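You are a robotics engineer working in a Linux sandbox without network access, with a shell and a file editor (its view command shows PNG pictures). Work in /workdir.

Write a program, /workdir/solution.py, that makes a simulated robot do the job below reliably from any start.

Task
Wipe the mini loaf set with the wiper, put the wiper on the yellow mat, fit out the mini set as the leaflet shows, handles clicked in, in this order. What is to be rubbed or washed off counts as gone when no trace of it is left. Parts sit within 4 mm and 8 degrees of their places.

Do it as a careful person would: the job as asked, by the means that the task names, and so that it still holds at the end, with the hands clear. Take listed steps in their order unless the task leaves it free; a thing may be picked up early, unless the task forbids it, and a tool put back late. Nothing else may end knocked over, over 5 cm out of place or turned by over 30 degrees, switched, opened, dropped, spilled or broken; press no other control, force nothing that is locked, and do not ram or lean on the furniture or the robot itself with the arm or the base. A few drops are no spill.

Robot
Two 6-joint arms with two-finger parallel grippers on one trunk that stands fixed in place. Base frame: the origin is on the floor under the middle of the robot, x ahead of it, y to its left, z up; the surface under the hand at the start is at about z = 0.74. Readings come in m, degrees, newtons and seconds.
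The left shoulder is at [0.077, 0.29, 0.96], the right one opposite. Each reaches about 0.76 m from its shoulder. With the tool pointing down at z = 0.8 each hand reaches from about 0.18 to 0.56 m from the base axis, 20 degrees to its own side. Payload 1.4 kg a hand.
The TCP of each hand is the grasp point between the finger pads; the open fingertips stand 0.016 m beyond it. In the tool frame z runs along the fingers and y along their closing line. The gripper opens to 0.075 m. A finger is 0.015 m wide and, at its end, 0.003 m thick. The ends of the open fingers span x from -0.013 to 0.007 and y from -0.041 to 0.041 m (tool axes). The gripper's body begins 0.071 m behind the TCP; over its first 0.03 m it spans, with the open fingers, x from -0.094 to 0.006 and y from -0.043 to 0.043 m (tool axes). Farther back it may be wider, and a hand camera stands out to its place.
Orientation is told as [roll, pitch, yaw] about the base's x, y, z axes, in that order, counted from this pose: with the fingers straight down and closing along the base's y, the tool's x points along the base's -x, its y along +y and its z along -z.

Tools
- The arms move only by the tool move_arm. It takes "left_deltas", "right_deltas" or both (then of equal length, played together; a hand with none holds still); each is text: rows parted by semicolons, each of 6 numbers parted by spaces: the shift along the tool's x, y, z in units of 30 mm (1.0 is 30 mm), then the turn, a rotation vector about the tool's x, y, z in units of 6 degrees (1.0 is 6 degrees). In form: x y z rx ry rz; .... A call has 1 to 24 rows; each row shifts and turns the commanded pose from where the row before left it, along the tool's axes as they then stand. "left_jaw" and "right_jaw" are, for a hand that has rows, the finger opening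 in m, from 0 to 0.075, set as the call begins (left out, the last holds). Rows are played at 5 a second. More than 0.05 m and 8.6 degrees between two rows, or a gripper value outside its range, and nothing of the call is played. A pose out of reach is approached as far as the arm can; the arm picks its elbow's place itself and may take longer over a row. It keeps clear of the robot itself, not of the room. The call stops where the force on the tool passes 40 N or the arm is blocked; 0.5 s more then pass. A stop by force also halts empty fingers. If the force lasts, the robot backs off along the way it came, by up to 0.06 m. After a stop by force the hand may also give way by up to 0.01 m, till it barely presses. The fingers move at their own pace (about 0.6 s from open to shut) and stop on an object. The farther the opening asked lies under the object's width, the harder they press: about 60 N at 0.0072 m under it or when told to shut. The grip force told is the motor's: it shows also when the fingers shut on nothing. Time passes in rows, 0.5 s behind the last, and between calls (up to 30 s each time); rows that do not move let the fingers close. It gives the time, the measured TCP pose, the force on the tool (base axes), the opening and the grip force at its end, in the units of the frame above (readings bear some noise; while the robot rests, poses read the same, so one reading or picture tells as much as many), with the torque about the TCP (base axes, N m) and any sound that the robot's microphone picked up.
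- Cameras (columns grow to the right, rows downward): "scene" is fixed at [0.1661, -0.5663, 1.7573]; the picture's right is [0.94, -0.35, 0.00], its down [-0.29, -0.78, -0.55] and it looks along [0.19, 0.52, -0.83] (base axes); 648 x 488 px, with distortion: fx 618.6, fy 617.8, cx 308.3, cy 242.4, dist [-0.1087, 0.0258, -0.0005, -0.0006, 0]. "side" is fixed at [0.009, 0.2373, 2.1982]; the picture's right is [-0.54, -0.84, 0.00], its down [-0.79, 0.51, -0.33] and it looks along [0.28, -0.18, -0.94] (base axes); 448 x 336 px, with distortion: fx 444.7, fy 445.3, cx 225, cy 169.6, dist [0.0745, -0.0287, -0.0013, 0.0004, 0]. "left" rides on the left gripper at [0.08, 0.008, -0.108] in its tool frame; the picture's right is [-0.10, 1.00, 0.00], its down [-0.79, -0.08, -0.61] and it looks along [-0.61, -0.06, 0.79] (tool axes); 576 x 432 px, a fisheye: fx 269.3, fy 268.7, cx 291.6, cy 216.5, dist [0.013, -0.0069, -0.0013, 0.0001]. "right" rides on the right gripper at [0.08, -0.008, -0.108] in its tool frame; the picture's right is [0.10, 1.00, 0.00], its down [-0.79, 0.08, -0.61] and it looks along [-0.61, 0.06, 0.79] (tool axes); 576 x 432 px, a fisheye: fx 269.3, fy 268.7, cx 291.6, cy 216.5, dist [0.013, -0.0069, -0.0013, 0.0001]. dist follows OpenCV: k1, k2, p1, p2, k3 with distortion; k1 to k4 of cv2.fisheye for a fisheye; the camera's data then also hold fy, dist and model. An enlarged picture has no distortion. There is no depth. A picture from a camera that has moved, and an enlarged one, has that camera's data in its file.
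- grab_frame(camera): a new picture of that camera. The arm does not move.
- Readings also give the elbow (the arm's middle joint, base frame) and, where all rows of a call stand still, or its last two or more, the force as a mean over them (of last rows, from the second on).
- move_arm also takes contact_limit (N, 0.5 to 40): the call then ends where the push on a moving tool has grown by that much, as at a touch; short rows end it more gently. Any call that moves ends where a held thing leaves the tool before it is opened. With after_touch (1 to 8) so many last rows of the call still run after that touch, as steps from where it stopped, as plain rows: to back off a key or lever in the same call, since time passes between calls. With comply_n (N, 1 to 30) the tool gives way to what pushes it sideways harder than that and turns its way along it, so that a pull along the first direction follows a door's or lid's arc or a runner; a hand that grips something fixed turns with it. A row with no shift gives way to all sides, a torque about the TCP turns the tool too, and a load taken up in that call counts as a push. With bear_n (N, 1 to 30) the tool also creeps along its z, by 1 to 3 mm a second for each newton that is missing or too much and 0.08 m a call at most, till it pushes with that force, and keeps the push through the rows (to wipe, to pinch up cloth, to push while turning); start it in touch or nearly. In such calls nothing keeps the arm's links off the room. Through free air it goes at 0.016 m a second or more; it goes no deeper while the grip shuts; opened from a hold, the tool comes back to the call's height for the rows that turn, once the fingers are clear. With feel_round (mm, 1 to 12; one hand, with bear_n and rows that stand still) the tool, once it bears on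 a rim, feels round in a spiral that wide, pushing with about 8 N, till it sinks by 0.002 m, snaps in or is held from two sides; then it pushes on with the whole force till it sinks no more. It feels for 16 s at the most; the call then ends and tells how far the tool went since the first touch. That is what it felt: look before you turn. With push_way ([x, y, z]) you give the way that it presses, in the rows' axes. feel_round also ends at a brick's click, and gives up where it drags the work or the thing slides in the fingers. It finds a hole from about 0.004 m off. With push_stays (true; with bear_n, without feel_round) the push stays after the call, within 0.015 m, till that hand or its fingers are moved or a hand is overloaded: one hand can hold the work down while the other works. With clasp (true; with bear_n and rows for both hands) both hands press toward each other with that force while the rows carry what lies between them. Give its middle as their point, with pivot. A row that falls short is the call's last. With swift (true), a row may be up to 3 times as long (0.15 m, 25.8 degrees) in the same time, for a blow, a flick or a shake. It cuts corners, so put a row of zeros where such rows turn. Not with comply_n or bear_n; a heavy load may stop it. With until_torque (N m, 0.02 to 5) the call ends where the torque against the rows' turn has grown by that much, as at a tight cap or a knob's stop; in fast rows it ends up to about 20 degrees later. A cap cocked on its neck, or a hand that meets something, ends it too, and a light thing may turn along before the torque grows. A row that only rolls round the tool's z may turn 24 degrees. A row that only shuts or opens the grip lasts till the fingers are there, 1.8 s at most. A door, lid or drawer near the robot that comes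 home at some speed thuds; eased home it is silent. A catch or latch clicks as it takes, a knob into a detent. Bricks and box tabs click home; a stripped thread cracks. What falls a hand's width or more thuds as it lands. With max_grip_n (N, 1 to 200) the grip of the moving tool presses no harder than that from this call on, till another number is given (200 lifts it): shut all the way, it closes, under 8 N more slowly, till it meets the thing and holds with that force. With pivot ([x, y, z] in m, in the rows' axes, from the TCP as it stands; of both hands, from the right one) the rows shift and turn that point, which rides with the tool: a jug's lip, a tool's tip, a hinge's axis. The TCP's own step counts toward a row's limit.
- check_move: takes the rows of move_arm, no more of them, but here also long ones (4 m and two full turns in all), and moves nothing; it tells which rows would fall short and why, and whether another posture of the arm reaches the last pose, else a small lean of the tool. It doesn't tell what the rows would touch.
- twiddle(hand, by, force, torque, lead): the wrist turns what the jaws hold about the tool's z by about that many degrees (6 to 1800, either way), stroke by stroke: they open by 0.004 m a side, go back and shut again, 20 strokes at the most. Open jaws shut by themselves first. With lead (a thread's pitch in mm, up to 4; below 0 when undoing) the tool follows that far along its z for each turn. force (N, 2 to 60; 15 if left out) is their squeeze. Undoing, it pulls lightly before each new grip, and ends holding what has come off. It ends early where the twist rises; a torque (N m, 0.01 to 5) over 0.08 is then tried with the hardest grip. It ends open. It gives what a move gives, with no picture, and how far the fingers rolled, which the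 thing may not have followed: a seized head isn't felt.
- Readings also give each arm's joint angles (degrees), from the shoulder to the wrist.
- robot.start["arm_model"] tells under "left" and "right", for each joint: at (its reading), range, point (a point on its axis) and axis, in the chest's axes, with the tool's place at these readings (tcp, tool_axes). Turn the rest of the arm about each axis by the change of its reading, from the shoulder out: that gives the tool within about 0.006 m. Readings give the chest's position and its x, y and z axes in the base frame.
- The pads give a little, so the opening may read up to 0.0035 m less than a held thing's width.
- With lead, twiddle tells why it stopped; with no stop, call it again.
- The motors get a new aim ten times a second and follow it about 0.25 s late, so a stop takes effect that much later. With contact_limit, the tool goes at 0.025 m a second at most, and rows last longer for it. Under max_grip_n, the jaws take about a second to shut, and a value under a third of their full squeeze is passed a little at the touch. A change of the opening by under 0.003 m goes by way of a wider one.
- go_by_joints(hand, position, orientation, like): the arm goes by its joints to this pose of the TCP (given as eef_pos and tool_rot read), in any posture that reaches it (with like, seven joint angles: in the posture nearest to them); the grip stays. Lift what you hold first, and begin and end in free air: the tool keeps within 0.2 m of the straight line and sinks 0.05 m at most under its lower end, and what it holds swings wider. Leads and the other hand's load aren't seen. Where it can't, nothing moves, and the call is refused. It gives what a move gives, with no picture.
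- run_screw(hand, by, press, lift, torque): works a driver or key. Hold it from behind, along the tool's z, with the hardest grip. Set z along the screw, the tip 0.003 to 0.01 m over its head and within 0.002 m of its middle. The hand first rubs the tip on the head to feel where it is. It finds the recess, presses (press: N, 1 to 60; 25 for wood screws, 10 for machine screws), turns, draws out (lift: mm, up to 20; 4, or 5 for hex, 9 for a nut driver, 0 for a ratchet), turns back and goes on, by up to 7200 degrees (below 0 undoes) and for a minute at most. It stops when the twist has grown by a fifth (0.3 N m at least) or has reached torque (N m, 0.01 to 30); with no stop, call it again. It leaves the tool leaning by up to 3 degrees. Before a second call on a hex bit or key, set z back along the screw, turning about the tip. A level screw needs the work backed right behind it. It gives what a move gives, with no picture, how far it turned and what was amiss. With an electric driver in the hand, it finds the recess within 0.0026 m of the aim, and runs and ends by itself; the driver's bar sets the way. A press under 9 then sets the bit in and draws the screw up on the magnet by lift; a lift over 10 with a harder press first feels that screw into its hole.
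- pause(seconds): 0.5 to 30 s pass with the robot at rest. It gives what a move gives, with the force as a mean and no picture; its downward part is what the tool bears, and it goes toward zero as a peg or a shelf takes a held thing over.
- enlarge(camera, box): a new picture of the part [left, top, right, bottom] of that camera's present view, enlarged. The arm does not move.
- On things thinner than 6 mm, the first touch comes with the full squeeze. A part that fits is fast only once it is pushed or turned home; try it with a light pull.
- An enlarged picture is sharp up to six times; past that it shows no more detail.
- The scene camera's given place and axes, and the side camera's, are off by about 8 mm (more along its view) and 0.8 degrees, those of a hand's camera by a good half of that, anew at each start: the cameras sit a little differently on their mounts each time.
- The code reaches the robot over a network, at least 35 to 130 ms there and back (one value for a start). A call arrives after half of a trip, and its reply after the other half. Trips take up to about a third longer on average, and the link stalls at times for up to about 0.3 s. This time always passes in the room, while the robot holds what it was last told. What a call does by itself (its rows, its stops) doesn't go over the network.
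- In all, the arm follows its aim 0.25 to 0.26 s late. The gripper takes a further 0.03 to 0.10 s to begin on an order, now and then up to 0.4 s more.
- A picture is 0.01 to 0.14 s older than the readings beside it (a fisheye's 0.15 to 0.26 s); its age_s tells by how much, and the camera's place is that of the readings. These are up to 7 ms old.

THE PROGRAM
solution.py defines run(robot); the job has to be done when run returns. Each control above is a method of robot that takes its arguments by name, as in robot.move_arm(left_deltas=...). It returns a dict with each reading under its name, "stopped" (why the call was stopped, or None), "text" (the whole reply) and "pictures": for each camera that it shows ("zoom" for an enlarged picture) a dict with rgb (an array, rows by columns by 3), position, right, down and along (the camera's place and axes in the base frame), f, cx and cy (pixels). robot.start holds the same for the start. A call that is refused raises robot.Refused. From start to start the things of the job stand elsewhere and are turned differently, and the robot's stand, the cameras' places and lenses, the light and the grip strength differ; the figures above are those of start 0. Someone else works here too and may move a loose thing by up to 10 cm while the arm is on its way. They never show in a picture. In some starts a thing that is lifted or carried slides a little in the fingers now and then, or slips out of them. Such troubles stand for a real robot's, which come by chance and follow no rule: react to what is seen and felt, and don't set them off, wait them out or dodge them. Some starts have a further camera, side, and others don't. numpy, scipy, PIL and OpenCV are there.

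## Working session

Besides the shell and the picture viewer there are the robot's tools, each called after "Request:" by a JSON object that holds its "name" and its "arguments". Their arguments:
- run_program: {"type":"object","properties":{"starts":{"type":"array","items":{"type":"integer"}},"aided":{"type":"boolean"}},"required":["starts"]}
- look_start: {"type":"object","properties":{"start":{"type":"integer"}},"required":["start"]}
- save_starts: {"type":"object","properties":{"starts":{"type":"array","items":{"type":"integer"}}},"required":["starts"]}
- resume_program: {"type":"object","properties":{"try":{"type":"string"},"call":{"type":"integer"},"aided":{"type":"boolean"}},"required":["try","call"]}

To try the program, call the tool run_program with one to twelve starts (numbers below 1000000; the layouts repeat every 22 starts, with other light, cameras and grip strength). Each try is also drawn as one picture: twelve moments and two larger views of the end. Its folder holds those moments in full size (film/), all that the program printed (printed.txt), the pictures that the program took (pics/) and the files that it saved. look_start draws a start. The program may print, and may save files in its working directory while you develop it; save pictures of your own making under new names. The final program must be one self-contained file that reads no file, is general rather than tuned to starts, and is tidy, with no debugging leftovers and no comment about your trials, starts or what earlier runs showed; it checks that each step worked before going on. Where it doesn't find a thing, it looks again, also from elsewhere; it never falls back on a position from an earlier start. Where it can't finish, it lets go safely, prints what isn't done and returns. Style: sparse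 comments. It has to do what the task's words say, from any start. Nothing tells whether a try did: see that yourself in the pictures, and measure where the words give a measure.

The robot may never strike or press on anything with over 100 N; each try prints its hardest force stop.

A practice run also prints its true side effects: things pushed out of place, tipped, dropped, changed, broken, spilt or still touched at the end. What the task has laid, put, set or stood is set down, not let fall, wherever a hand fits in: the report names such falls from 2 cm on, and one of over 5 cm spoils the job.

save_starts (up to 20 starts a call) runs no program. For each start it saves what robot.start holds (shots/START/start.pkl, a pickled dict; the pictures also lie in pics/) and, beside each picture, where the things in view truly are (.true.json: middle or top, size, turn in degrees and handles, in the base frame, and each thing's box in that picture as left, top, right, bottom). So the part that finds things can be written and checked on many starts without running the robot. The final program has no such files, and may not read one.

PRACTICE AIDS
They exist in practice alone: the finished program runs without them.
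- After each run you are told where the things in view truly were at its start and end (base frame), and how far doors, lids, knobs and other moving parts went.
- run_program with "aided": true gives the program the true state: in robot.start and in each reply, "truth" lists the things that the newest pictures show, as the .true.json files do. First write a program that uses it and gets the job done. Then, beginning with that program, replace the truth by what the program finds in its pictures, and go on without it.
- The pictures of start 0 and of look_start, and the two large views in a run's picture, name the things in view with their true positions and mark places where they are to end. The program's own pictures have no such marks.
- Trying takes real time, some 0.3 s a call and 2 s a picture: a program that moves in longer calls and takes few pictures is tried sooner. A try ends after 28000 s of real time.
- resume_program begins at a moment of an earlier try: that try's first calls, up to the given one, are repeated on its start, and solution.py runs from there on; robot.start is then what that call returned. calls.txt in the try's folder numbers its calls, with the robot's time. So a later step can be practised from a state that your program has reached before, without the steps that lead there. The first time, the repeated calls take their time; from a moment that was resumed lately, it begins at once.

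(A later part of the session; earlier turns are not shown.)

```bash
cd /workdir; cat src/e_arm.py src/g_cell.py
```

```text
# ---------------------------------------------------------------- arms

LINKS = np.array([0.264, 0.2522, 0.074])
HAND = np.array([0.044, 0.0, 0.1664])
BACKLASH = np.radians(0.14)
FRICTION = np.radians([0.27, 0.38, 0.24, 0.12, 0.22, 0.27])
STIFFNESS = np.repeat([80.0, 10.0], 3)


def joint_angles(T):
    """Angles of the six joints for tool poses in the shoulder's frame, and the degrees left before a limit."""
    x, z = T[..., :3, 0], T[..., :3, 2]
    W = T[..., :3, 3] - T[..., :3, :3] @ HAND
    swing = np.arctan2(W[..., 1], W[..., 0])
    c, s, (upper, fore, wrist) = np.cos(swing), np.sin(swing), LINKS
    pitch = np.arctan2(z[..., 0] * c + z[..., 1] * s, -z[..., 2])
    r, h = np.hypot(W[..., 0], W[..., 1]) - wrist * np.sin(pitch) - 0.02, W[..., 2] + wrist * np.cos(pitch)
    stretch = (r * r + h * h - upper ** 2 - fore ** 2) / (2 * upper * fore)
    elbow = np.arccos(np.clip(stretch, -1, 0.97))
    shoulder = np.arctan2(r, h) - np.arctan2(fore * np.sin(elbow), upper + fore * np.cos(elbow))
    ahead = np.stack([c * np.cos(pitch), s * np.cos(pitch), np.sin(pitch)], -1)
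    q = np.stack([swing, shoulder, elbow, np.pi - pitch - shoulder - elbow, np.arcsin(z[..., 1] * c - z[..., 0] * s),
                  np.arctan2((np.cross(x, ahead) * z).sum(-1), -(ahead * x).sum(-1))], -1)
    d = np.degrees(q)
    left = [(0.95 - stretch) * 120, 150 - d[..., 2], 82 - np.abs(d[..., 3] - 13.76), 80 - np.abs(d[..., 4]),
            111 - np.abs(d[..., 5]), 100 - np.abs(d[..., 0])]
    return q, np.min(left, 0)


def linkage(q):
    """Tool poses in the shoulder's frame for angles of the joints."""
    bends, d = np.cumsum(q[..., 1:4], -1), np.degrees(q)
    r, h = 0.02 + np.sin(bends) @ LINKS, np.cos(bends) @ LINKS
    R = turn('z', d[..., 0]) @ turn('y', d[..., 1:4].sum(-1) - 180) @ turn('x', d[..., 4]) @ DOWN @ turn('z', d[..., 5])
    return frame(np.stack([r * np.cos(q[..., 0]), r * np.sin(q[..., 0]), h], -1) + R @ HAND, R)


def give(q, force):
    """By how much the joints give while the fingertips press with a force."""
    at = apply(linkage(q + 1e-5 * np.eye(7, 6)), [[0, 0, 0.016]])[:, 0]
    return (at[:6] - at[6]) / 1e-5 @ force / STIFFNESS


class Arm:
    """An arm with its camera. It learns how its true pose differs from its readings and moves by the true one."""
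    DRIFT = spread(0.5, 0.1)

    def __init__(self, robot, name, belief):
        self.robot, self.name, self.belief = robot, name, belief
        self.side = s = 1 if name == 'left' else -1
        self.shoulder = frame([0.06, 0.3 * s, 0.96])
        self.lens = View(robot.start['pictures'][name])
        axes = [[-0.0976 * s, 0.9952, 0], [-0.7867, -0.0772 * s, -0.6124], [-0.6095, -0.0597 * s, 0.7905]]
        self.mount = frame([0.08, 0.0078 * s, -0.1074], Rotation.from_matrix(np.transpose(axes)).as_matrix())
        # joint zeros, sag of three joints, the base's place, the camera's seat, and what changes from move to move
        self.errors = np.r_[np.zeros(6), 0, 0.02, 0.035, np.zeros(18)]
        belief.renew(self, block_diag(np.diag(np.radians([1, 1.5, 1.5, 2.5, 2, 2]) ** 2), 0.02 ** 2 * np.eye(3),
                                      spread(7, 0.4), spread([2.7, 2.7, 6], 0.3), self.DRIFT))
        self.q, self.rested, self.parked = None, True, False
        self.held, self.grip_width, self.heard = None, 0.0, ''
        self.read(robot.start)
        self.command, self.meant, self.bias, self.adrift = self.reading, self.q, np.zeros(6), True

    def nudge(self, step):
        self.errors = self.errors + step

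    def read(self, reply):
        R = Rotation.from_euler('xyz', reply[self.name + '_tool_rot'], degrees=True).as_matrix() @ DOWN
        self.reading = frame(reply[self.name + '_eef_pos'], R)
        q = joint_angles(inv(self.shoulder) @ self.reading)[0]
        if self.q is not None:
            q[0] = np.clip(self.q[0], q[0] - BACKLASH, q[0] + BACKLASH)
        self.q, self.width = q, reply[self.name + '_gripper_width']
        self.heard += reply.get('text', '')
        self.force, self.torque = np.array(reply[self.name + '_wrist_force']), np.array(reply[self.name + '_torque'])  # dev

    def misreading(self, q):
        """By how much the joints truly stand beyond their readings."""
        levers = np.sin(np.cumsum(q[..., 1:4], -1)) * (LINKS + [0, 0, 0.056])
        error = np.zeros_like(q) + self.errors[:6]
        error[..., 1:4] += self.errors[6:9] * np.cumsum(levers[..., ::-1], -1)[..., ::-1]
        return error

    def placed(self, q):
        """The true poses of the tool at these readings of the joints."""
        return self.shoulder @ twist(self.errors[9:15]) @ linkage(q + self.misreading(q)) @ twist(self.errors[21:])

    def angles(self, T):
        """The readings at which the tool truly has the poses T, and the degrees left before a limit."""
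        true, slack = joint_angles(inv(self.shoulder @ twist(self.errors[9:15])) @ T @ inv(twist(self.errors[21:])))
        inward = -self.side * np.degrees(true[..., 0])
        return true - self.misreading(true - self.misreading(true)), np.minimum(slack, 3 * (65 - inward))

    @property
    def pose(self):
        return self.placed(self.q)

    @property
    def eye(self):
        return self.mount @ twist(self.errors[15:21])

    @property
    def camera(self):
        return self.pose @ self.eye

    def faces(self):
        return apply(inv(self.eye), gripper_faces(self.width))

    def send(self, commands, jaw=None, **options):
        """Plays commanded poses as rows; False where the call was cut short."""
        self.rested = self.parked = False
        for first in range(0, len(commands), 24):
            rows = []
            for T in commands[first:first + 24]:
                step = untwist(inv(self.command) @ T) / np.repeat([0.03, np.radians(6)], 3)
                rows.append(' '.join('%.5f' % v for v in step))
                self.command = T
            if jaw is not None:
                options[self.name + '_jaw'] = float(np.clip(jaw, 0, 0.075))
            reply = self.robot.move_arm(**{self.name + '_deltas': ';'.join(rows)}, **options)
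            self.read(reply)
            if reply['stopped'] or 'out of reach' in reply['text']:
                self.command, self.meant, self.adrift = self.reading, self.q, True
                return False
        return True

    def play(self, path, free=True, force=(0, 0, 0), **options):
        """Follows joint angles, leading each joint by its friction and its give; in free air it learns what is left."""
        start, before, swing, commands = self.pose, self.q, self.q[0], [self.command]
        for q in path:
            way = np.tanh((q - before) / np.radians(0.08))
            T = self.shoulder @ linkage(q + self.bias + way * FRICTION + give(q, force))
            n = int(max(np.divide(gap(commands[-1], T), (48, 8.4)))) + 1
            commands += [between(commands[-1], T, (i + 1) / n) for i in range(n)]
            before, swing = q, np.clip(swing, q[0] - 3 * BACKLASH, q[0] + 3 * BACKLASH)
        self.q = np.r_[swing, self.q[1:]]
        whole = self.send(commands[1:], **options)
        log_move(self, path, way, free)  # dev
        moved = gap(start, self.pose)[0]
        if whole:
            self.meant = path[-1]
            if free:
                self.bias = np.clip(self.bias * np.exp(-moved / 200) + 0.6 * (self.meant - self.q), -0.02, 0.02)
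        keep = np.exp(-0.02 - moved / 80)
        self.errors[21:] *= keep
        self.belief.loosen(self.slots[21:], (1 - keep ** 2) * self.DRIFT, keep)
        return whole

    def line(self, *goals, step=15, **options):
        """Straight ways through true poses, at most step mm a row."""
        path, A = [], self.placed(self.meant)
        for B in goals:
            n = int(max(np.divide(gap(A, B), (step, min(7, step / 2))))) + 1
            path += [between(A, B, (i + 1) / n) for i in range(n)]
            A = B
        return self.play(self.angles(np.array(path))[0], **options)

    def reach(self, goal, mm=1.2, tries=3):
        for _ in range(tries):
            self.line(goal, step=12)
            if gap(self.pose, goal)[0] < mm:
                break

    def jaws(self, opening, **options):
        return self.send([self.command], opening, **options)

    def regain(self):
        """Makes the commanded pose known again; the hand has to be in free air."""
        angles = Rotation.from_matrix(self.command[:3, :3] @ DOWN).as_euler('xyz', degrees=True)
        try:
            self.read(self.robot.go_by_joints(hand=self.name, position=self.command[:3, 3].tolist(),
                                              orientation=angles.tolist()))
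            self.adrift, self.rested, self.bias = False, False, np.zeros(6)
        except self.robot.Refused:
            pass


# ---------------------------------------------------------------- keeping clear

def hand_balls(opening):
    """Centres and radii of balls along the edges of the fingers, the gripper's body, the wrist and the camera."""
    y, balls = opening / MM / 2, []
    for z, back, thick in ((15, -7, 3), (8, -13, 4.3), (0, -19, 5.7), (-10, -28, 7.5), (-22, -41, 12),
                           (-36, -62, 17.5), (-50, -84, 23)):
        for k in (-1, 1):
            balls += [(x, k * (y + t), z, 1) for x, t in ((6, 1), (6, thick - 1), (back / 2, thick - 1), (back, 1.5))]
    side = max(y + 14, 38)
    balls += [(x, k * side, z, 13) for x in (-2, -30, -58, -86) for k in (-1, 0, 1) for z in (-72, -94)]
    balls += [(-44, 0, -130, 38), (-85, 0, -125, 22), (-44, 0, -175, 50), (87, 0, -116, 21)]
    balls += [(x, 0, -122, 9) for x in (10, 30, 50)]
    balls = np.array(balls, float) * MM
    return balls[:, :3], balls[:, 3]


class Room:
    """The solid boxes of things as they stand, and the table."""

    def __init__(self, things, table=TABLE):
        self.table = table
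        self.seats = np.concatenate([np.zeros((0, 4, 4))] + [t.pose @ t.shape.seats for t in things])
        self.halves = np.concatenate([np.zeros((0, 3))] + [t.shape.halves for t in things])

    def clearance(self, P, radii=0.0):
        """In mm and up to 30, for each group of balls; the last axis but one runs over a group."""
        least = np.minimum(P[..., 2] - self.table - radii, 0.03).astype(np.float32)
        radii, flat_least = np.broadcast_to(radii, least.shape).ravel(), least.reshape(-1)
        x, y, z = P.reshape(-1, 3).T.astype(np.float32)
        for T, half in zip(self.seats, self.halves):
            c, size = T[:3, 3], np.abs(T[:3, :3]) @ half + 0.03
            near = np.flatnonzero(z - radii < c[2] + size[2])
            near = near[(np.abs(x[near] - c[0]) < size[0] + radii[near]) & (np.abs(y[near] - c[1]) < size[1] + radii[near])]
            out = np.abs((np.stack([x[near], y[near], z[near]], 1) - c) @ T[:3, :3]) - half
            d = norm(np.maximum(out, 0), axis=1) + np.minimum(out.max(1), 0) - radii[near]
            flat_least[near] = np.minimum(flat_least[near], d)
        return least.min(-1) / MM

    def heights(self, P):
        """The top of what stands over points of the ground."""
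        top = np.full(P.shape[:-1], self.table)
        for T, half in zip(self.seats, self.halves):
            up = T[2, :3] + 1e-9
            low, high = ((k * np.sign(up) * half - apply(inv(T), P)) / up for k in (-1, 1))
            top = np.where(low.max(-1) < high.min(-1), np.maximum(top, high.min(-1)), top)
        return top

    def strain(self, arm, T, opening, least=0.0):
        """What speaks against tool poses: nearness to the arm's limits and to things; infinite where they fail."""
        slack = arm.angles(T)[1]
        cost, fine = np.full(slack.shape, np.inf), slack > 0
        centres, radii = hand_balls(opening)
        clear = self.clearance(apply(T[fine], centres), radii) - least
        cost[fine] = np.where(clear > 0, (np.maximum(24 - slack[fine], 0) / 10) ** 2 + (np.maximum(5 - clear, 0) / 3) ** 2,
                              np.inf)
        return cost


# ---------------------------------------------------------------- looking

BENCH = np.array([0.24, 0.78, -0.48, 0.56])


class Astray(Exception):
    """A thing is not where it was thought to be."""

    def __init__(self, thing):
        self.thing = thing


class Stuck(Exception):
    """The job cannot go on."""


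class Cell:
    """The robot, its cameras and the things that they have shown."""

    def __init__(self, robot):
        self.robot, self.belief, self.things = robot, Belief(), []
        self.left, self.right = self.arms = [Arm(robot, name, self.belief) for name in ('left', 'right')]
        self.fixed = [FixedCamera(name, robot.start['pictures'][name], self.belief)
                      for name in ('scene', 'side') if name in robot.start['pictures']]
        self.set, self.rack, self.cloth, self.mat = Thing(SET), Thing(RACK), Thing(CLOTH), None
        self.floors, self.dividers, self.lids = ([Thing(kind) for _ in range(3)] for kind in (FLOOR, DIVIDER, LID))
        self.handles = [Thing(HANDLE), Thing(HANDLE)]
        self.seats, self.bounds = {}, None

    def known(self, *but):
        return [thing for thing in self.things if thing.place is not None and thing not in but]

    def room(self, *but):
        return Room([thing for thing in self.known(*but) if not isinstance(thing.holder, Arm)])

    def put(self, thing, place, cov, holder=None):
        thing.place, thing.holder = place, holder
        self.belief.renew(thing, cov)
        for arm in self.arms:
            arm.held = thing if holder is arm else None if arm.held is thing else arm.held
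        if thing not in self.things:
            self.things.append(thing)

    def lose(self, thing):
        self.put(thing, None, ON_TABLE)
        thing.done = thing.clicked = False

    def doubt(self, thing, cov):
        self.belief.loosen(thing.slots, cov)

    def picture(self, eye, points=None):
        """A new picture; with points in the base frame, an enlarged one round them."""
        reply = None
        if not all(arm.rested for arm in self.arms):
            rest = self.robot.pause(seconds=0.5)
            for arm in self.arms:
                arm.read(rest)
                arm.rested = True
        if points is not None:
            P = apply(inv(eye.camera), points)
            uv = eye.lens.project(P[eye.lens.in_sight(P)])
            if len(uv):
                size = np.array([eye.lens.w, eye.lens.h])
                half = np.clip(np.ptp(uv, axis=0).max() / 2 + 12, 40, 160)
                middle = np.clip((uv.min(0) + uv.max(0)) / 2, half, size - half)
                reply = self.robot.enlarge(camera=eye.name, box=[int(v) for v in (*middle - half, *middle + half)])
        reply = reply or self.robot.grab_frame(camera=eye.name)
        view = View(reply['pictures'].get('zoom') or reply['pictures'][eye.name])
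        view.eye, view.camera, view.cover = eye, eye.camera, eye.faces()
        return view

    def cover(self, camera, *but):
        back = inv(camera)
        return np.concatenate([NO_FACES] + [apply(back @ other.pose, other.shape.faces) for other in self.known(*but)])

    def see(self, view, thing, shape=None):
        """Fits a thing to a picture and learns from it; None where it doesn't show as expected."""
        eye, cover, shape = view.eye, self.cover(view.eye.camera, thing), shape or thing.shape

        def fitter(prior, cov):
            fit = locate(view, shape, prior, cov, cover)
            good = fit.score > thing.kind.least and fit.count > 24 and fit.off < 6
            note_fit(self, view, thing, shape, prior, fit, cover, good)  # dev
            return fit if good else None

        noise = spread(0.5, 0.2) if view.fisheye else spread(0.2, 0.1)
        parts = {eye, thing, thing.holder or thing}
        return self.belief.measure(lambda: inv(eye.camera) @ thing.pose, parts, noise, fitter)

    def see_fingers(self, view):
        arm = view.eye

        def fitter(prior, cov):
            fit = locate(view, finger_shape(arm.width), prior, cov)
            note('fingers', arm.name, 'score %.2f off %.1f' % (fit.score, fit.off), mmdeg(inv(prior) @ fit.T))  # dev
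            return fit if fit.score > 0.5 else None

        view.cover = NO_FACES
        self.belief.measure(lambda: inv(arm.eye), [arm], spread(0.3, 0.15), fitter)
        view.cover = arm.faces()

    def look(self, arm, thing, *others):
        """Learns from a wide picture of the set and the things, then from a close one of the first."""
        view = self.picture(arm)
        for other in (self.set, *others):
            self.see(view, other)
        wide = self.see(view, thing)
        return bool(self.see(self.picture(arm, thing.points()), thing) or wide)

    def search(self, view, lost, area):
        """Looks for lost things of one kind on the table, and enters those that a close picture bears out."""
        eye, kind = view.eye, lost[0].kind
        shape = loaded_rack_shape() if kind is RACK else kind.shape
        taken = [box for thing in self.known() for box in apply(thing.pose, thing.shape.corners())]
        rough, level = (carried(cov, inv(kind.rest)) for cov in (spread([4, 4, 2], [1, 1, 2.5]), spread([15, 15, 0.3], [0.1, 0.1, 3])))

        def judge(picture, T):
            fit = locate(picture, shape, inv(eye.camera) @ T, rough, self.cover(eye.camera), tries=2)
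            T = eye.camera @ fit.T @ inv(kind.rest)
            return (2 * fit.score + fit.tab) / 3 * (fit.count > 40), flat(*T[:2, 3], yaw_of(T)) @ kind.rest

        def free(T):
            return Room(self.known(self.mat), 0).clearance(apply(T @ inv(kind.rest), [[0, 0, 0.003]])) > 10

        found = sightings(view, eye.camera, shape, flat(0, 0) @ kind.rest, area, kind.yaws, taken, 3 + 3 * len(lost))
        ranked = sorted((judge(view, T) for T in found if free(T)), key=lambda pair: -pair[0])
        for score, T in ranked:
            if lost and score > kind.least - 0.1 and free(T):
                close = view if kind is SET else self.picture(eye, apply(T, shape.P))
                turns = (T, T @ HALF_TURN) if kind is LID else (T,)
                score, T = max((judge(close, pose) for pose in turns), key=lambda pair: pair[0])
                note('search', eye.name, kind.name, '%.2f' % score, T[:2, 3] * 1000, '%.0f' % yaw_of(T))  # dev
                if score > kind.least + 0.05:
                    self.put(lost[0], T, level)
                    if self.see(close, lost[0], shape):
                        lost = lost[1:]
                    else:
                        self.lose(lost[0])

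    def plan_view(self, view, z, area=BENCH, cell=2 * MM):
        """Points of a level grid, their colours, and which of them the picture has."""
        points = level_grid(area, z, cell)
        return (points, *view.colours(apply(inv(view.eye.camera), points)))

    def search_mat(self, view):
        points, rgb, shown = self.plan_view(view, TABLE + 4 * MM)
        both = ndimage.binary_closing(shown & (yellowish(rgb) | reddish(rgb)), np.ones((5, 5)))
        patch = largest_patch(both, 5000, 9)
        if patch is not None:
            centre, size, yaw = cv2.minAreaRect((points[patch, :2] / MM).astype(np.float32))
            note('mat', view.eye.name, np.round(centre), np.round(size), round(yaw))  # dev
            if min(size) > 150 and max(size) < 260:
                self.mat = Thing(Kind('mat', block_shape(size[0] / 2, size[1] / 2, 0, 4)))
                self.put(self.mat, flat(*np.multiply(centre, MM), yaw), ON_TABLE)

    def cloth_cells(self, view):
        """Where the picture shows the cloth, as points at about its height."""
        for z in (10, 40):
            points, rgb, shown = self.plan_view(view, TABLE + z * MM)
            patch = largest_patch(shown & reddish(rgb), 350)
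            if patch is None:
                return None
            if np.any(np.abs(apply(inv(self.set.pose), points[patch].mean(0))[:2]) > [0.08, 0.15]):
                break
        return points[patch]

    def trace(self, views, thing, last, seats):
        """Seeks a thing that was last at a pose, in one of the seats or wherever it may have fallen."""
        kind, rough = thing.kind, spread(2.5, 3)
        guesses = [T for T in (last, *seats) if gap(T, last)[0] < 150] + list(landings(views, kind.shape, kind.rest, last, self.room()))
        covers, found = [self.cover(view.camera) for view in views], []
        for T in guesses:
            cov, fits = carried(rough, frame(kind.shape.P.mean(0))), []
            for view, cover in list(zip(views, covers)) * 2:
                fits.append(locate(view, kind.shape, inv(view.camera) @ T, cov, cover, 2))
                T, cov = view.camera @ fits[-1].T, fits[-1].cov + spread(0.7, 0.3)
            twin = any(other.kind is kind and norm(other.points().mean(0) - apply(T, kind.shape.P.mean(0))) < 0.006 for other in self.known())
            score = sum(fit.score * fit.count for fit in fits[len(views):]) / (sum(fit.count for fit in fits[len(views):]) + 15)
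            found.append((0 if twin else score, T))
            note('trace', '%.2f' % score, twin, [(round(float(f.score), 2), f.count) for f in fits[len(views):]], mmdeg(inv(flat(0, 0)) @ T).round(1))  # dev
        score, T = max(found, key=lambda pair: pair[0])
        for view in views: note('traced', view=view, items=[(kind.shape, inv(view.camera) @ T, self.cover(view.camera))])  # dev
        if score > kind.least:
            self.put(thing, T, spread(1.5, 1.5))
            if not self.look(views[-1].eye, thing):
                self.lose(thing)
        return thing.place is not None
```

```bash
cd /workdir; cat src/h_hands.py
```

```text
# ---------------------------------------------------------------- moving things

STILL = np.eye(4)[None]
LIFT = offset(z=np.array([0, 22, 50]))
SLANTS = offset(z=9) @ offset(R=turn('y', np.array([0, -3, 3, -6, 6]))) @ offset(z=-9)
PARKING = {side: tool([0.16, 0.525 * side, 0.98], 66 * side, 5) for side in (-1, 1)}
UP = np.array([0.0, 0.0, 1.0])


class Place:
    """Poses for a thing in a holder's frame, the shifts on the way there, the slants that it may have there,
    and how deep in mm it sinks into a slot or socket."""

    def __init__(self, holder, poses, steps=LIFT, slants=STILL, depth=0.0):
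        self.holder, self.poses, self.steps, self.slants, self.depth = holder, poses, steps, slants, depth

    @property
    def origin(self):
        return np.eye(4) if self.holder is None else self.holder.pose

    def holds(self, thing):
        if thing.place is None or isinstance(thing.holder, Arm):
            return False
        misses = (gap(self.origin @ pose @ offset(z=12), thing.pose @ offset(z=12)) for pose in self.poses)
        return any(mm < 3.6 and deg < 4 + 1.3 * tilt_of(self.slants[-1]) for mm, deg in misses)


class Route:
    """An arm and a grip that take a thing, slanted as given, to a pose of a place."""

    def __init__(self, cost, thing, arm=None, grips=None, grip=None, start=None, place=None, pose=None, end=None):
        self.cost, self.thing, self.arm, self.grips, self.grip = cost, thing, arm, grips, grip
        self.start, self.place, self.pose, self.end = start, place, pose, end
        self.source = thing.stance

    def at(self, x=0.0, y=0.0, z=0.0):
        """The tool's pose with the thing shifted by so many mm from its place."""
        return self.place.origin @ offset(x, y, z) @ self.pose @ self.end @ inv(self.thing.place)

    def miss(self):
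        """The thing's shift from its place in mm."""
        return (inv(self.place.origin) @ self.thing.pose - self.pose)[:3, 3] / MM

    def engaged(self):
        """Whether a lid is on its rim or a handle in its sockets already."""
        return self.place.holder is not None and np.all(np.abs(self.miss()) < [150 if self.thing.kind is LID else 4, 4, 4])


class Hands(Cell):

    def travel(self, arm, goal, jaw=None):
        """Goes by the joints, with the shoulder raised as far as what lies between asks for."""
        if not arm.held and jaw is None:
            jaw = arm.width
        if goal is not PARKING[arm.side]:
            self.park(*(other for other in self.arms if other is not arm))
        room, (centres, radii) = self.room(), hand_balls(max(arm.width, jaw or 0))
        if arm.held:
            load = apply(arm.held.place, np.r_[arm.held.shape.P[::4], arm.held.shape.corners().reshape(-1, 3)])
            centres, radii = np.r_[centres, load], np.r_[radii, np.zeros(len(load))]
        a, b, t = arm.meant, arm.angles(goal)[0], np.linspace(0, 1, 41)[:, None]
        ways = []
        for lift in np.radians([0, 3, 6, 10, 15, 22]):
            wait = min(0.12, lift)
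            way = a + (b - a) * np.clip((t - wait) / (1 - 2 * wait), 0, 1)
            way[:, 1:2] -= lift * np.minimum(1, np.minimum(t, 1 - t) / 0.2)
            poses = arm.placed(way)
            clear = room.clearance(apply(poses, centres), radii)
            need = np.min([clear[i] + 0.25 * norm(poses[:, :3, 3] - poses[i, :3, 3], axis=1) / MM for i in (0, -1)], 0)
            ways.append((min(0, (clear - np.minimum(need, 22) + 2).min()), way, poses))
            if ways[-1][0] == 0:
                break
        _, way, poses = max(ways, key=lambda found: found[0])
        note('travel', arm.name, 'lifts', [round(float(w[0])) for w in ways], goal[:3, 3] * 1000)  # dev
        rows = np.cumsum([0] + [max(*np.divide(gap(A, B), (36, 7.2)), 1e-6) for A, B in zip(poses, poses[1:])])
        share = np.linspace(0, 1, int(rows[-1] * 1.1) + 3)[1:]
        share -= 0.08 / np.pi * np.sin(2 * np.pi * share)
        path = np.transpose([np.interp(share * rows[-1], rows, joint) for joint in way.T])
        if arm.adrift and room.clearance(apply(arm.pose, centres), radii) > 20:
            arm.regain()
        for _ in range(3):
            if arm.play(path, jaw=jaw):
                break
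            self.check(arm)
            path = path[norm(path - arm.q, axis=1).argmin():]
        self.check(arm)

    def park(self, *arms):
        for arm in arms:
            if not arm.parked:
                self.travel(arm, PARKING[arm.side])
                arm.parked = True

    def check(self, arm):
        """Raises Astray where the fingers have nothing between them any more."""
        if arm.held and (arm.width < 0.4 * arm.grip_width or 'left the tool' in arm.heard):
            note('SLIPPED', arm.held.name, arm.width, arm.held.pose[:3, 3] * 1000)  # dev
            raise Astray(arm.held)

    def overlooks(self, points, count, *own):
        """Brings a hand's camera over points, which may be a thing's own, each time to another spot; yields its arm."""
        points, room = points[np.linspace(0, len(points) - 1, 24).astype(int)], self.room()
        x, y, z = grid((-150, -110, -75, -40, 0), (-70, -35, 0, 35, 70), (150, 185, 220))
        spots, costs, poses = points.mean(0) + np.c_[x, y, z] * MM, [], []
        turns = tips(0, 0, 0, *grid(np.arange(-90, 91, 18), (-5, 3, 12, 22, 32)))[:, :3, :3]
        for arm in self.arms:
            T = frame(spots[:, None], turns) @ frame(-arm.eye[:3, 3])
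            cost = room.strain(arm, T, 0.075, 10) + 1.5 * np.abs(arm.angles(T)[0] - arm.meant).max(-1) + arm.parked
            fine = np.isfinite(cost)
            P = apply(inv(T[fine] @ arm.eye), points)
            behind = hidden(P.reshape(-1, 3), apply(inv(arm.eye), gripper_faces(0.075))).reshape(P.shape[:2])
            cost[fine] += 60 * (behind | ~arm.lens.in_sight(P, 12)).mean(1)
            costs.append(cost)
            poses.append(T)
        blocked = np.array([hidden(points - spot, self.cover(frame(spot), *own)).mean() for spot in spots])
        costs = np.array(costs) + (60 * blocked + ((x + 50) / 60) ** 2 + (y / 45) ** 2)[:, None]
        for _ in range(count):
            a, s, t = np.unravel_index(costs.argmin(), costs.shape)
            if not np.isfinite(costs.min()):
                return
            note('overlook', self.arms[a].name, '%.1f' % costs.min(), x[s], y[s], z[s], round(yaw_of(poses[a][s, t] @ HALF_TURN)))  # dev
            self.travel(self.arms[a], poses[a][s, t], 0.075)
            yield self.arms[a]
            costs[:, norm(spots[:, :2] - spots[s, :2], axis=1) < 0.068] += 30

    def lookouts(self, near=None):
        """Pictures from one place after the other, each with the area worth searching."""
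        self.park(*self.arms)
        for camera in self.fixed:
            yield self.picture(camera), BENCH
        spots = np.transpose(grid((0.38, 0.58), (-0.32, -0.1, 0.12, 0.34)))
        for x, y in sorted(spots, key=lambda spot: 0 if near is None else norm(spot - near[:2])):
            arm = self.left if y > 0 else self.right
            self.travel(arm, tool([0.16 + 0.6 * x, y, 0.9], -20 * arm.side * (abs(y) < 0.2), 50 * x - 19), 0.075)
            view = self.picture(arm)
            if self.set.place is not None:
                self.see(view, self.set)
            yield view, around((x, y), 0.2)

    def find(self, things, near=None):
        for view, area in self.lookouts(near):
            for kind in dict.fromkeys(thing.kind for thing in things):
                lost = [thing for thing in things if thing.kind is kind and thing.place is None]
                if lost and (kind is SET or self.set.place is not None):
                    self.search(view, lost, area)
            if self.mat is None and self.set.place is not None:
                self.search_mat(view)
            if self.mat and all(thing.place is not None for thing in things):
                return True
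        return False

    def free_seats(self, kind):
        return [seat for seat in self.seats[kind] if not any(seat.holds(thing) for thing in self.known() if thing.kind is kind)]

    def drop(self, thing):
        """Gives a thing up for lost, and takes the hand that held it away."""
        arm = thing.holder
        self.lose(thing)
        if isinstance(arm, Arm):
            arm.line(arm.pose, free=False, jaw=arm.grip_width + 0.02)
            arm.line(backed(arm.pose, 60))

    def recover(self, thing):
        """Finds a thing again that has slipped, has been moved or has missed its place."""
        last, middle, views = thing.pose, thing.points().mean(0), []
        self.drop(thing)
        self.last = last; checkpoint(self, 'astray')  # dev
        seats = self.free_seats(thing.kind)
        patch = level_grid(around(middle, 0.05), 0.0, 0.02)
        patch[..., 2] = np.minimum(self.room().heights(patch), TABLE + 0.06) + 2 * MM
        for arm in self.overlooks(patch.reshape(-1, 3), 3):
            views.append(self.picture(arm))
            self.see(views[-1], self.set)
            views[-1].camera = arm.camera
            if len(views) > 1 and self.trace(views, thing, last, [seat.origin @ seat.poses[0] for seat in seats]):
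                break
        if thing.place is None and not self.find([thing], middle):
            raise Stuck('a %s is nowhere to be seen' % thing.name)
        thing.traced = True
        for seat in seats:
            if seat.holds(thing):
                self.put(thing, inv(seat.origin) @ thing.pose, spread(0.7, 0.7), seat.holder)
        note('RECOVERED', thing.name, thing.holder and thing.holder.name, mmdeg(inv(flat(0, 0)) @ thing.pose))  # dev

    def toil(self, arm, thing, place, room):
        """The cost of each grip at each pose of a place, and the slant that goes with it."""
        ways, costs = place.origin @ place.steps @ (place.poses[:, None] @ place.slants)[:, :, None], []
        for grips in thing.kind.grips:
            poses = ways @ grips.poses[:, None, None, None]
            if thing.kind is HANDLE:
                poses = np.concatenate([poses, backed(poses[..., :1, :, :], np.array([[20], [45]]))], -3)
            costs.append(room.strain(arm, poses, grips.opening).max(-1) + grips.cost[:, None, None] / 2)
        cost = np.concatenate(costs) + (np.degrees(np.arccos(place.slants[:, 2, 2])) / 3) ** 2
        return cost.min(-1), cost.argmin(-1)

    def plan(self, thing, goal, stands=()):
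        """The best route to the goal, or the first of two that lead there by way of a stand."""
        room, grips = self.room(thing), [(grips, pose) for grips in thing.kind.grips for pose in grips.poses]
        here = Place(None, thing.stance[None], LIFT, SLANTS if thing.slotted else STILL)
        out, into = ([self.toil(arm, thing, place, room) for arm in self.arms] for place in (here, goal))
        take, bring = (np.array([cost.min(1) for cost, _ in ends]) for ends in (out, into))
        best = Route(np.inf, thing)
        for place in (goal, *stands):
            there = into if place is goal else [self.toil(arm, thing, place, room) for arm in self.arms]
            costs = np.array([cost for cost, _ in there])
            total = take[..., None] + costs
            if place is not goal:
                detour = norm((place.origin @ place.poses - thing.pose)[:, :2, 3], axis=1)
                total += 6 + (bring[..., None] + costs).min((0, 1)) + detour
            if total.size and total.min() < best.cost:
                a, g, p = np.unravel_index(total.argmin(), total.shape)
                best = Route(total.min(), thing, self.arms[a], *grips[g], here.slants[out[a][1][g, 0]],
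                             place, place.poses[p], place.slants[there[a][1][g, p]])
            if not np.isfinite(take).any():
                break
        return best

    def on_bench(self, thing, poses):
        """Whether a thing at these poses keeps to the ground that the job's things took up at the start."""
        P = apply(poses, thing.shape.corners().reshape(-1, 3))
        return (P[..., :2] @ self.bounds[:, :2].T + self.bounds[:, 2]).max((1, 2)) < 0.02

    def stands(self, thing):
        """Places where a thing can be put down to be gripped anew."""
        if thing.kind in (DIVIDER, HANDLE):
            return self.free_seats(thing.kind)
        poses = flat(*grid(np.arange(0.3, 0.62, 0.03), np.arange(-0.2, 0.5, 0.045), np.arange(-180, 180, 22.5)))
        poses = poses[self.on_bench(thing, poses)]
        return [Place(None, poses[Room(self.known(thing), 0).clearance(apply(poses, thing.shape.P[::3])) > 14], LIFT[::2])]

    def grasp(self, route):
        """Closes the fingers on a thing; False where it stands so differently that the route has to be planned anew."""
        arm, thing, grips = route.arm, route.thing, route.grips
        self.travel(arm, backed(thing.stance @ route.start @ route.grip, 45), grips.opening)
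        if thing.holder is None:
            self.doubt(thing, carried(spread([4, 4, 0.4], [0.5, 0.5, 2]), frame(R=thing.pose[:3, :3].T)))
        if not self.look(arm, thing, *{thing.holder} - {None, self.set}) and not thing.traced:
            raise Astray(thing)
        if np.any(np.greater(gap(route.source, thing.stance), (14, 8))):
            return False
        route.source, thing.traced = thing.stance, False
        pose = thing.stance @ route.start @ route.grip
        arm.line(backed(pose, 20))
        arm.reach(pose, 1.8, 2)
        note('grip at', mmdeg(inv(pose) @ arm.pose), arm.force)  # dev
        arm.jaws(0)
        note('shut', thing.name, arm.width, mmdeg(inv(pose) @ arm.pose))  # dev
        if not max(0.4 * grips.width, grips.width - 0.01) < arm.width < grips.width + 0.003:
            arm.jaws(grips.opening)
            arm.line(backed(pose, 50))
            raise Astray(thing)
        # the pads square the thing up; it keeps only its shift and turn in their plane
        slip = untwist(inv(arm.pose) @ thing.pose @ route.grip) * [1, 0, 1, 0, 1, 0]
        self.put(thing, twist(slip) @ inv(route.grip), spread(0.1, 0.1), arm)
        self.doubt_grip(thing, 1)
        arm.grip_width, arm.heard = grips.width, ''
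        return True

    def carry(self, route, goal):
        """Lifts the thing, takes it to a pose of the tool and looks how it sits in the fingers there."""
        arm = route.arm
        start = arm.placed(arm.meant)
        for z, step in ((22, 8), (50, 15)):
            arm.line(raised(start, z), step=step)
            self.check(arm)
        if getattr(self, 'trouble', None): self.trouble(self, route, goal)  # dev
        self.travel(arm, goal)
        self.look_held(arm)

    def doubt_grip(self, thing, mm):
        """Allows for sliding and turning between the pads, and for rolling where the thing is round."""
        self.doubt(thing, carried(spread([mm, 0.15, mm], [0.3, 1.3 * mm, 0.3]), inv(thing.place) @ offset(z=10)))
        if thing.kind is HANDLE:
            self.doubt(thing, carried(spread(0, [1.3 * mm, 0, 0]), offset(z=BAR_Z)))

    def look_held(self, arm):
        for mm in (1, 6):
            self.doubt_grip(arm.held, mm)
            seen = self.look(arm, arm.held)
            self.check(arm)
            if seen:
                return

    def release(self, route, cov):
        """Lets the thing go at its place and draws the hand up."""
        arm = route.arm
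        arm.line(arm.pose, step=8, free=False)
        arm.jaws(route.grips.opening)
        self.put(route.thing, route.pose, cov, route.place.holder)
        arm.line(backed(arm.pose, 20), backed(arm.pose, 48), step=12)

    def inspect(self, arm, thing):
        """Looks at a thing that was put down; what lies in a tin shows only from above."""
        if (thing.holder is not self.set or thing.kind in (LID, HANDLE)) and self.look(arm, thing):
            return
        if not any(self.look(other, thing) for other in self.overlooks(thing.points(), 2, thing)):
            raise Astray(thing)

    def drag(self, lid, newtons):
        """Draws a lid within reach, with two fingertips pressed on its top; False where there is no way."""
        room, opening, shares = self.room(lid), 0.05, (0, 0.33, 0.67, 1)
        x, yaw, lean = grid((-20, 10, 35, 60), np.arange(-180, 180, 15), (20, 30, 38, 45))
        touches = tips(x, 0, 9.4 + 6 * np.sin(np.radians(lean)), yaw, lean)
        touches = touches[(np.abs(apply(touches, [[0, 0.03, 0.016], [0, -0.03, 0.016]])[..., 0]) < 0.075).all(1)]
        dx, dy, spin = grid(np.arange(-300, 0, 30), np.arange(-90, 91, 30), (-30, 0, 30))
        ways = offset(np.outer(dx, shares), np.outer(dy, shares)) @ upright(lid.pose) @ offset(R=turn('z', np.outer(spin, shares)))
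        clear = Room(self.known(lid), 0).clearance(apply(ways, lid.shape.P[::3]))
        fine = (clear[:, 1:] > np.minimum(clear[:, :1], 12) - 1).all(1) & self.on_bench(lid, ways[:, -1])
        if not fine.any():
            return False
        ways, effort, found = ways[fine], (np.hypot(dx, dy) / 60 + np.abs(spin) / 30)[fine], []
        for arm in self.arms:
            after = self.toil(arm, lid, Place(None, ways[:, -1], LIFT[::2]), room)[0].min(0)
            cost = room.strain(arm, ways @ touches[:, None, None], opening).max(-1) + 3 * after + effort
            cost += norm(touches[:, :2, 3], axis=1)[:, None] / 0.04
            t, w = np.unravel_index(cost.argmin(), cost.shape)
            found.append((cost[t, w], arm, touches[t], ways[w]))
        cost, arm, touch, way = min(found, key=lambda entry: entry[0])
        note('DRAG', arm.name, cost, apply(touch, [0, 0, 0.016]) * 1000, 180 - tilt_of(touch), way[0, :2, 3] * 1000, way[-1, :2, 3] * 1000, yaw_of(way[0]), yaw_of(way[-1]))  # dev
        if not np.isfinite(cost):
            return False
        self.travel(arm, raised(way[0] @ touch, 45), opening)
        self.doubt(lid, spread([4, 4, 0], [0, 0, 2]))
        if not self.look(arm, lid):
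            raise Astray(lid)
        if gap(way[0], lid.pose)[0] < 12:
            arm.line(raised(way[0] @ touch, 4), step=12)
            for share in (0.3, 1):
                arm.line(way[0] @ touch, step=4, free=False, force=-share * newtons * UP)
            note('drag press', arm.force, (arm.pose - way[0] @ touch)[:3, 3] * 1000)  # dev
            start, pull = arm.pose, unit(way[-1, :3, 3] - way[0, :3, 3])
            arm.line(*way[1:] @ touch, step=10, free=False, force=newtons * (0.3 * pull - UP))
            note('dragged', arm.force, (arm.pose - way[-1] @ touch)[:3, 3] * 1000)  # dev
            moved = arm.pose @ inv(start) @ way[0]
            self.put(lid, flat(*moved[:2, 3], yaw_of(moved)), spread([8, 8, 0.3], [0.1, 0.1, 5]))
            arm.line(arm.pose, free=False)
            arm.line(raised(arm.pose, 60))
            self.inspect(arm, lid)
        return True
```

```bash
cd /workdir; cat src/j_job.py src/k_run.py
```

```text
# ---------------------------------------------------------------- fitting out

FLOOR_Z, LID_Z, NOSE = TIN_Z + 6, 50.0, 84.5
RACK_DEPTH, SLOT_DEPTH, SOCKET_DEPTH = 14.0, 17.8, 22.0
IN_SET = spread([1.2, 1.2, 0.7], [0.8, 0.8, 1.2])
IN_SLOT = spread([0.8, 0.8, 0.4], [0.4, 4, 1.2])


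def both_ways(T):
    return np.array([T, T @ HALF_TURN])


def rises(*mm):
    return offset(z=np.array(mm))


class Job(Wiper):

    def survey(self):
        self.park(*self.arms)
        things = [self.set, *self.floors, self.rack, *self.lids]
        if not self.find(things):
            missing = {thing.name for thing in things if thing.place is None} or {'mat'}
            raise Stuck('not found: ' + ', '.join(missing))
        for thing, place in zip(self.dividers + self.handles, np.r_[SLOTS, HOLES]):
            self.put(thing, place, IN_SLOT if thing.kind is DIVIDER else spread([0.6, 0.6, 0.3], [3, 0.3, 1]), self.rack)
        for floor in self.floors:
            if Room([self.mat], 0).clearance(floor.points()) < 6:
                self.doubt(floor, spread([1, 1, 2], [2.5, 1.5, 0]))
        for arm in self.arms:
            middle = self.set.pose[1, 3] / 2
            for x, y, z, yaw, lean, jaw in ((0.4, 0.12, 0.92, -15, 10, 0.075), (0.48, 0.04, 0.88, -80, 25, 0.03)):
                self.travel(arm, tool([x, middle + y * arm.side, z], yaw * arm.side, lean), jaw)
                view = self.picture(arm)
                self.see_fingers(view)
                for thing in (self.set, *self.floors):
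                    self.see(view, thing)
        corners = [apply(thing.pose, thing.shape.corners()).reshape(-1, 3) for thing in (self.mat, *things[1:])]
        self.bounds = ConvexHull(np.concatenate(corners)[:, :2]).equations

    def lower(self, route, *heights, x=0.0, y=0.0):
        for z in heights:
            route.arm.line(route.at(x, y, z), step=9)
            note('lower', route.thing.name, z, route.miss(), route.arm.force)  # dev
            self.check(route.arm)

    def press(self, route, z, x=0.0, y=0.0, newtons=0.0):
        """Aims below what the thing may meet, and tells how high it stays."""
        route.arm.line(route.at(x, y, z), step=5, free=False, force=-newtons * UP)
        note('press', route.thing.name, z, newtons, route.miss(), route.arm.force)  # dev
        self.check(route.arm)
        return route.miss()[2]

    def enter(self, route):
        """Brings a divider into its slot or a handle into its sockets, trying round the place until it goes in."""
        arm, thing, depth = route.arm, route.thing, route.place.depth
        shifts = [(0, 0), (0, 0), (1.6, 0), (-1.6, 0), (0, 2), (0, -2), (3, 0), (-3, 0)]
        self.carry(route, route.at(z=depth + (35 if thing.kind is DIVIDER else 25)))
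        for x, y in shifts:
            if thing.kind is DIVIDER:
                self.lower(route, depth + 15, x=x, y=y)
            arm.reach(route.at(x, y, depth + 8), 1.5, 2)
            self.check(arm)
            self.doubt_grip(thing, 0.7)
            view = self.picture(arm, np.r_[thing.points(), thing.points() - 0.014 * UP])
            self.see(view, thing)
            self.see(view, route.place.holder)
            self.lower(route, depth + 4, depth + 1.5, x=x, y=y)
            if self.press(route, depth - 12, x, y) < depth - 5:
                self.press(route, -2, x / 2, y / 2)
                return True
        return False

    def set_down(self, route):
        """Puts a thing on the table, into a tin, a slot or the rack; False where it is still held."""
        if route.place.depth:
            if not self.enter(route):
                return False
        else:
            self.carry(route, route.at(z=62 if route.place.holder else 25))
            self.lower(route, *(25, 8) if route.place.holder else (6,))
            self.press(route, -4)
        self.release(route, IN_SLOT if route.place.depth else IN_SET if route.place.holder else ON_TABLE)
        return True

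    def put_back(self, route):
        place = Place(None, route.source[None])
        for seat in self.free_seats(route.thing.kind):
            if gap(seat.origin @ seat.poses[0], route.source)[0] < 5:
                place = seat
        route.place, route.end = place, route.start
        route.pose = min(place.poses, key=lambda pose: gap(place.origin @ pose, route.source)[1])
        if not self.set_down(route):
            self.release(route, IN_SLOT)

    def slide_lid(self, route):
        """Hooks the lid's nose, which has no lips, over the rim from one side, and pushes the lid home from there."""
        arm, lid = route.arm, route.thing

        def nose(x, y, z, dip=2.0, roll=0.0):
            slant = turn('x', roll) @ turn('y', dip)
            return route.place.origin @ route.pose @ offset(x, y, z, slant) @ offset(-NOSE) @ inv(lid.place)

        def nose_at():
            self.check(arm)
            note('nose', mmdeg(inv(route.place.origin @ route.pose) @ lid.pose @ offset(NOSE)), arm.force)  # dev
            return apply(inv(route.place.origin @ route.pose) @ lid.pose, [NOSE * MM, 0, 0]) / MM

        def hook(x, side):
            arm.line(nose(x, 3.5 * side, 22, roll=-5 * side))
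            arm.reach(nose(x, 3.5 * side, 14, roll=-5 * side), 2)
            nose_at()  # dev
            arm.line(nose(x, 3.5 * side, 0, roll=-5 * side), step=4, free=False)
            nose_at()  # dev
            arm.line(nose(x, -6 * side, -1, roll=-5 * side), nose(x, -4 * side, -4), nose(x, 0, -5), step=3, free=False)
            self.look_held(arm)
            if abs(nose_at()[2]) < 3.5:
                arm.line(nose(-55, 0, -5, 1.5), nose(-40, 0, -4, 1), step=6, free=False)
                if nose_at()[0] > -52:
                    return True
            arm.line(nose(x - 8, 0, 0), nose(x - 8, 0, 18), step=6, free=False)
            self.look_held(arm)
            return False

        if not route.engaged():
            self.carry(route, nose(-74, 0, 24))
            if not any(hook(x, side) for x, side in ((-74, 1), (-74, -1), (-76, 1), (-71, -1), (-72, 1))):
                return False
        ahead = nose_at()[0]
        way = [nose(x, 0, z, dip) for x, z, dip in ((-20, -3, 0.5), (30, -2, 0)) if x > ahead]
        arm.line(*way, nose(NOSE + 8, 0, 0, 0), step=10, free=False)
        for beyond in (16, 26):
            if nose_at()[0] < NOSE - 1.5:
                arm.line(nose(NOSE + beyond, 0, 0, 0), step=6, free=False)
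        self.release(route, IN_SET)
        self.doubt(self.set, SET_PLAY)
        return True

    def click_handle(self, route):
        arm = route.arm
        if not route.engaged() and not self.enter(route):
            return False
        for newtons in (3, 6, 9, 13, 18, 24):
            if 'snap' in arm.heard or self.press(route, -2, newtons=newtons) < -12:
                break
        if 'snap' not in arm.heard and route.miss()[2] < -12:
            arm.line(arm.pose, free=False)
            return False
        self.release(route, IN_SET)
        route.thing.clicked = arm.heard.rfind('snap') > arm.heard.rfind('pop')
        return True

    def choose(self, things, goal):
        routes = [self.plan(thing, goal) for thing in things]
        route = min(routes, key=lambda route: route.cost)
        if route.cost > 6 and not (route.arm and route.engaged()):
            routes = [self.plan(thing, goal, self.stands(thing)) for thing in things]
            route = min(routes, key=lambda route: route.cost)
        note_route(route, routes, goal)  # dev
        return route

    def fit(self, things, goal, insert):
        """Brings one of the things to the goal and sees to it that it sits there."""
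        for attempt in range(14):
            things = [thing for thing in things if not thing.done]
            for thing in things:
                if goal.holds(thing) and (thing.clicked or thing.kind is not HANDLE):
                    note('SITS', thing.name, min((mmdeg(inv(goal.origin @ T) @ thing.pose) for T in goal.poses), key=norm))  # dev
                    thing.done = True
                    return
            try:
                route = self.choose(things, goal)
                if route.cost > 14 and route.thing.kind is LID:
                    if self.drag(min(things, key=lambda lid: lid.pose[0, 3]), min(9 + 4 * attempt, 20)):
                        continue
                if not route.arm:
                    break
                if self.grasp(route):
                    self.route = route; checkpoint(self, 'grasped')  # dev
                    things = [route.thing]
                    if not (insert if route.place is goal else self.set_down)(route):
                        self.put_back(route)
                    self.inspect(route.arm, route.thing)
            except Astray as astray:
                self.recover(astray.thing)
        raise Stuck('a %s does not go to its place' % things[0].name)

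    def fit_all(self, things, goals, spare, insert):
        self.seats[things[0].kind] = goals + spare
        for goal in goals:
            if not any(thing.done and goal.holds(thing) for thing in things):
                self.fit(things, goal, insert)

    def fit_floors(self):
        tins = [Place(self.set, both_ways(offset(0, tin, TIN_Z)), rises(0, 25, 62)) for tin in TINS]
        self.fit_all(self.floors, tins, [], self.set_down)

    def fit_dividers(self):
        floors = sorted((floor.place for floor in self.floors), key=lambda T: -T[1, 3])
        slots = [Place(self.set, both_ways(flat(*T[:2, 3], yaw_of(T), FLOOR_Z * MM)), rises(0, 22, 53), SLANTS, SLOT_DEPTH) for T in floors]
        rack = [Place(self.rack, both_ways(T), LIFT, SLANTS, RACK_DEPTH) for T in SLOTS]
        self.fit_all(self.dividers, slots, rack, self.set_down)

    def fit_lids(self):
        way = offset(np.array([0, 0, -85, -154]), 0, np.array([48, 0, 0, 25]))
        self.fit_all(self.lids, [Place(self.set, offset(0, tin, LID_Z)[None], way) for tin in TINS], [], self.slide_lid)

    def fit_handles(self):
        ends = [Place(self.set, both_ways(offset(0, y, SOCKET_Z - SOCKET_DEPTH)), rises(0, 22, 48), depth=SOCKET_DEPTH)
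                for y in (SOCKET_Y, -SOCKET_Y)]
        rack = [Place(self.rack, both_ways(T), depth=RACK_DEPTH) for T in HOLES]
        self.fit_all(self.handles, ends, rack, self.click_handle)

    def review(self):
        """Looks at what shows of the finished work, and mends what has come out of place."""
        shown = sorted(self.lids + self.handles, key=lambda thing: thing.pose[1, 3])
        for unseen in (shown[:3], shown[3:]):
            for thing in unseen:
                self.doubt(thing, IN_SET)
            for arm in self.overlooks(np.concatenate([thing.points() for thing in unseen]), 2, *unseen):
                view = self.picture(arm)
                self.see(view, self.set)
                unseen = [thing for thing in unseen if not self.see(view, thing)]
                if not unseen:
                    break
            for thing in unseen:
                self.recover(thing)
        for thing in shown:
            thing.done = any(seat.holder is self.set and seat.holds(thing) for seat in self.seats[thing.kind])
        note('REVIEW', [thing.done for thing in self.lids + self.handles])  # dev
        self.fit_lids()
        self.fit_handles()
        self.stow_cloth()

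    def withdraw(self):
        for arm in self.arms:
            if arm.held:
                arm.jaws(0.075)
                self.drop(arm.held)
        self.park(*self.arms)


def run(robot):
    job = Job(robot)
    steps = [('finding the things', job.survey), ('wiping, and the wiper on the mat', job.wipe),
             ('the false floors', job.fit_floors), ('the dividers', job.fit_dividers), ('the lids', job.fit_lids),
             ('the handles', job.fit_handles), ('the last check', job.review)]
    try:
        while steps:
            steps[0][1]()
            steps.pop(0)
    except (Stuck, robot.Refused) as reason:
        print('Stopped: %s. Not done: %s.' % (reason, '; '.join(name for name, _ in steps)))
    job.withdraw()
```

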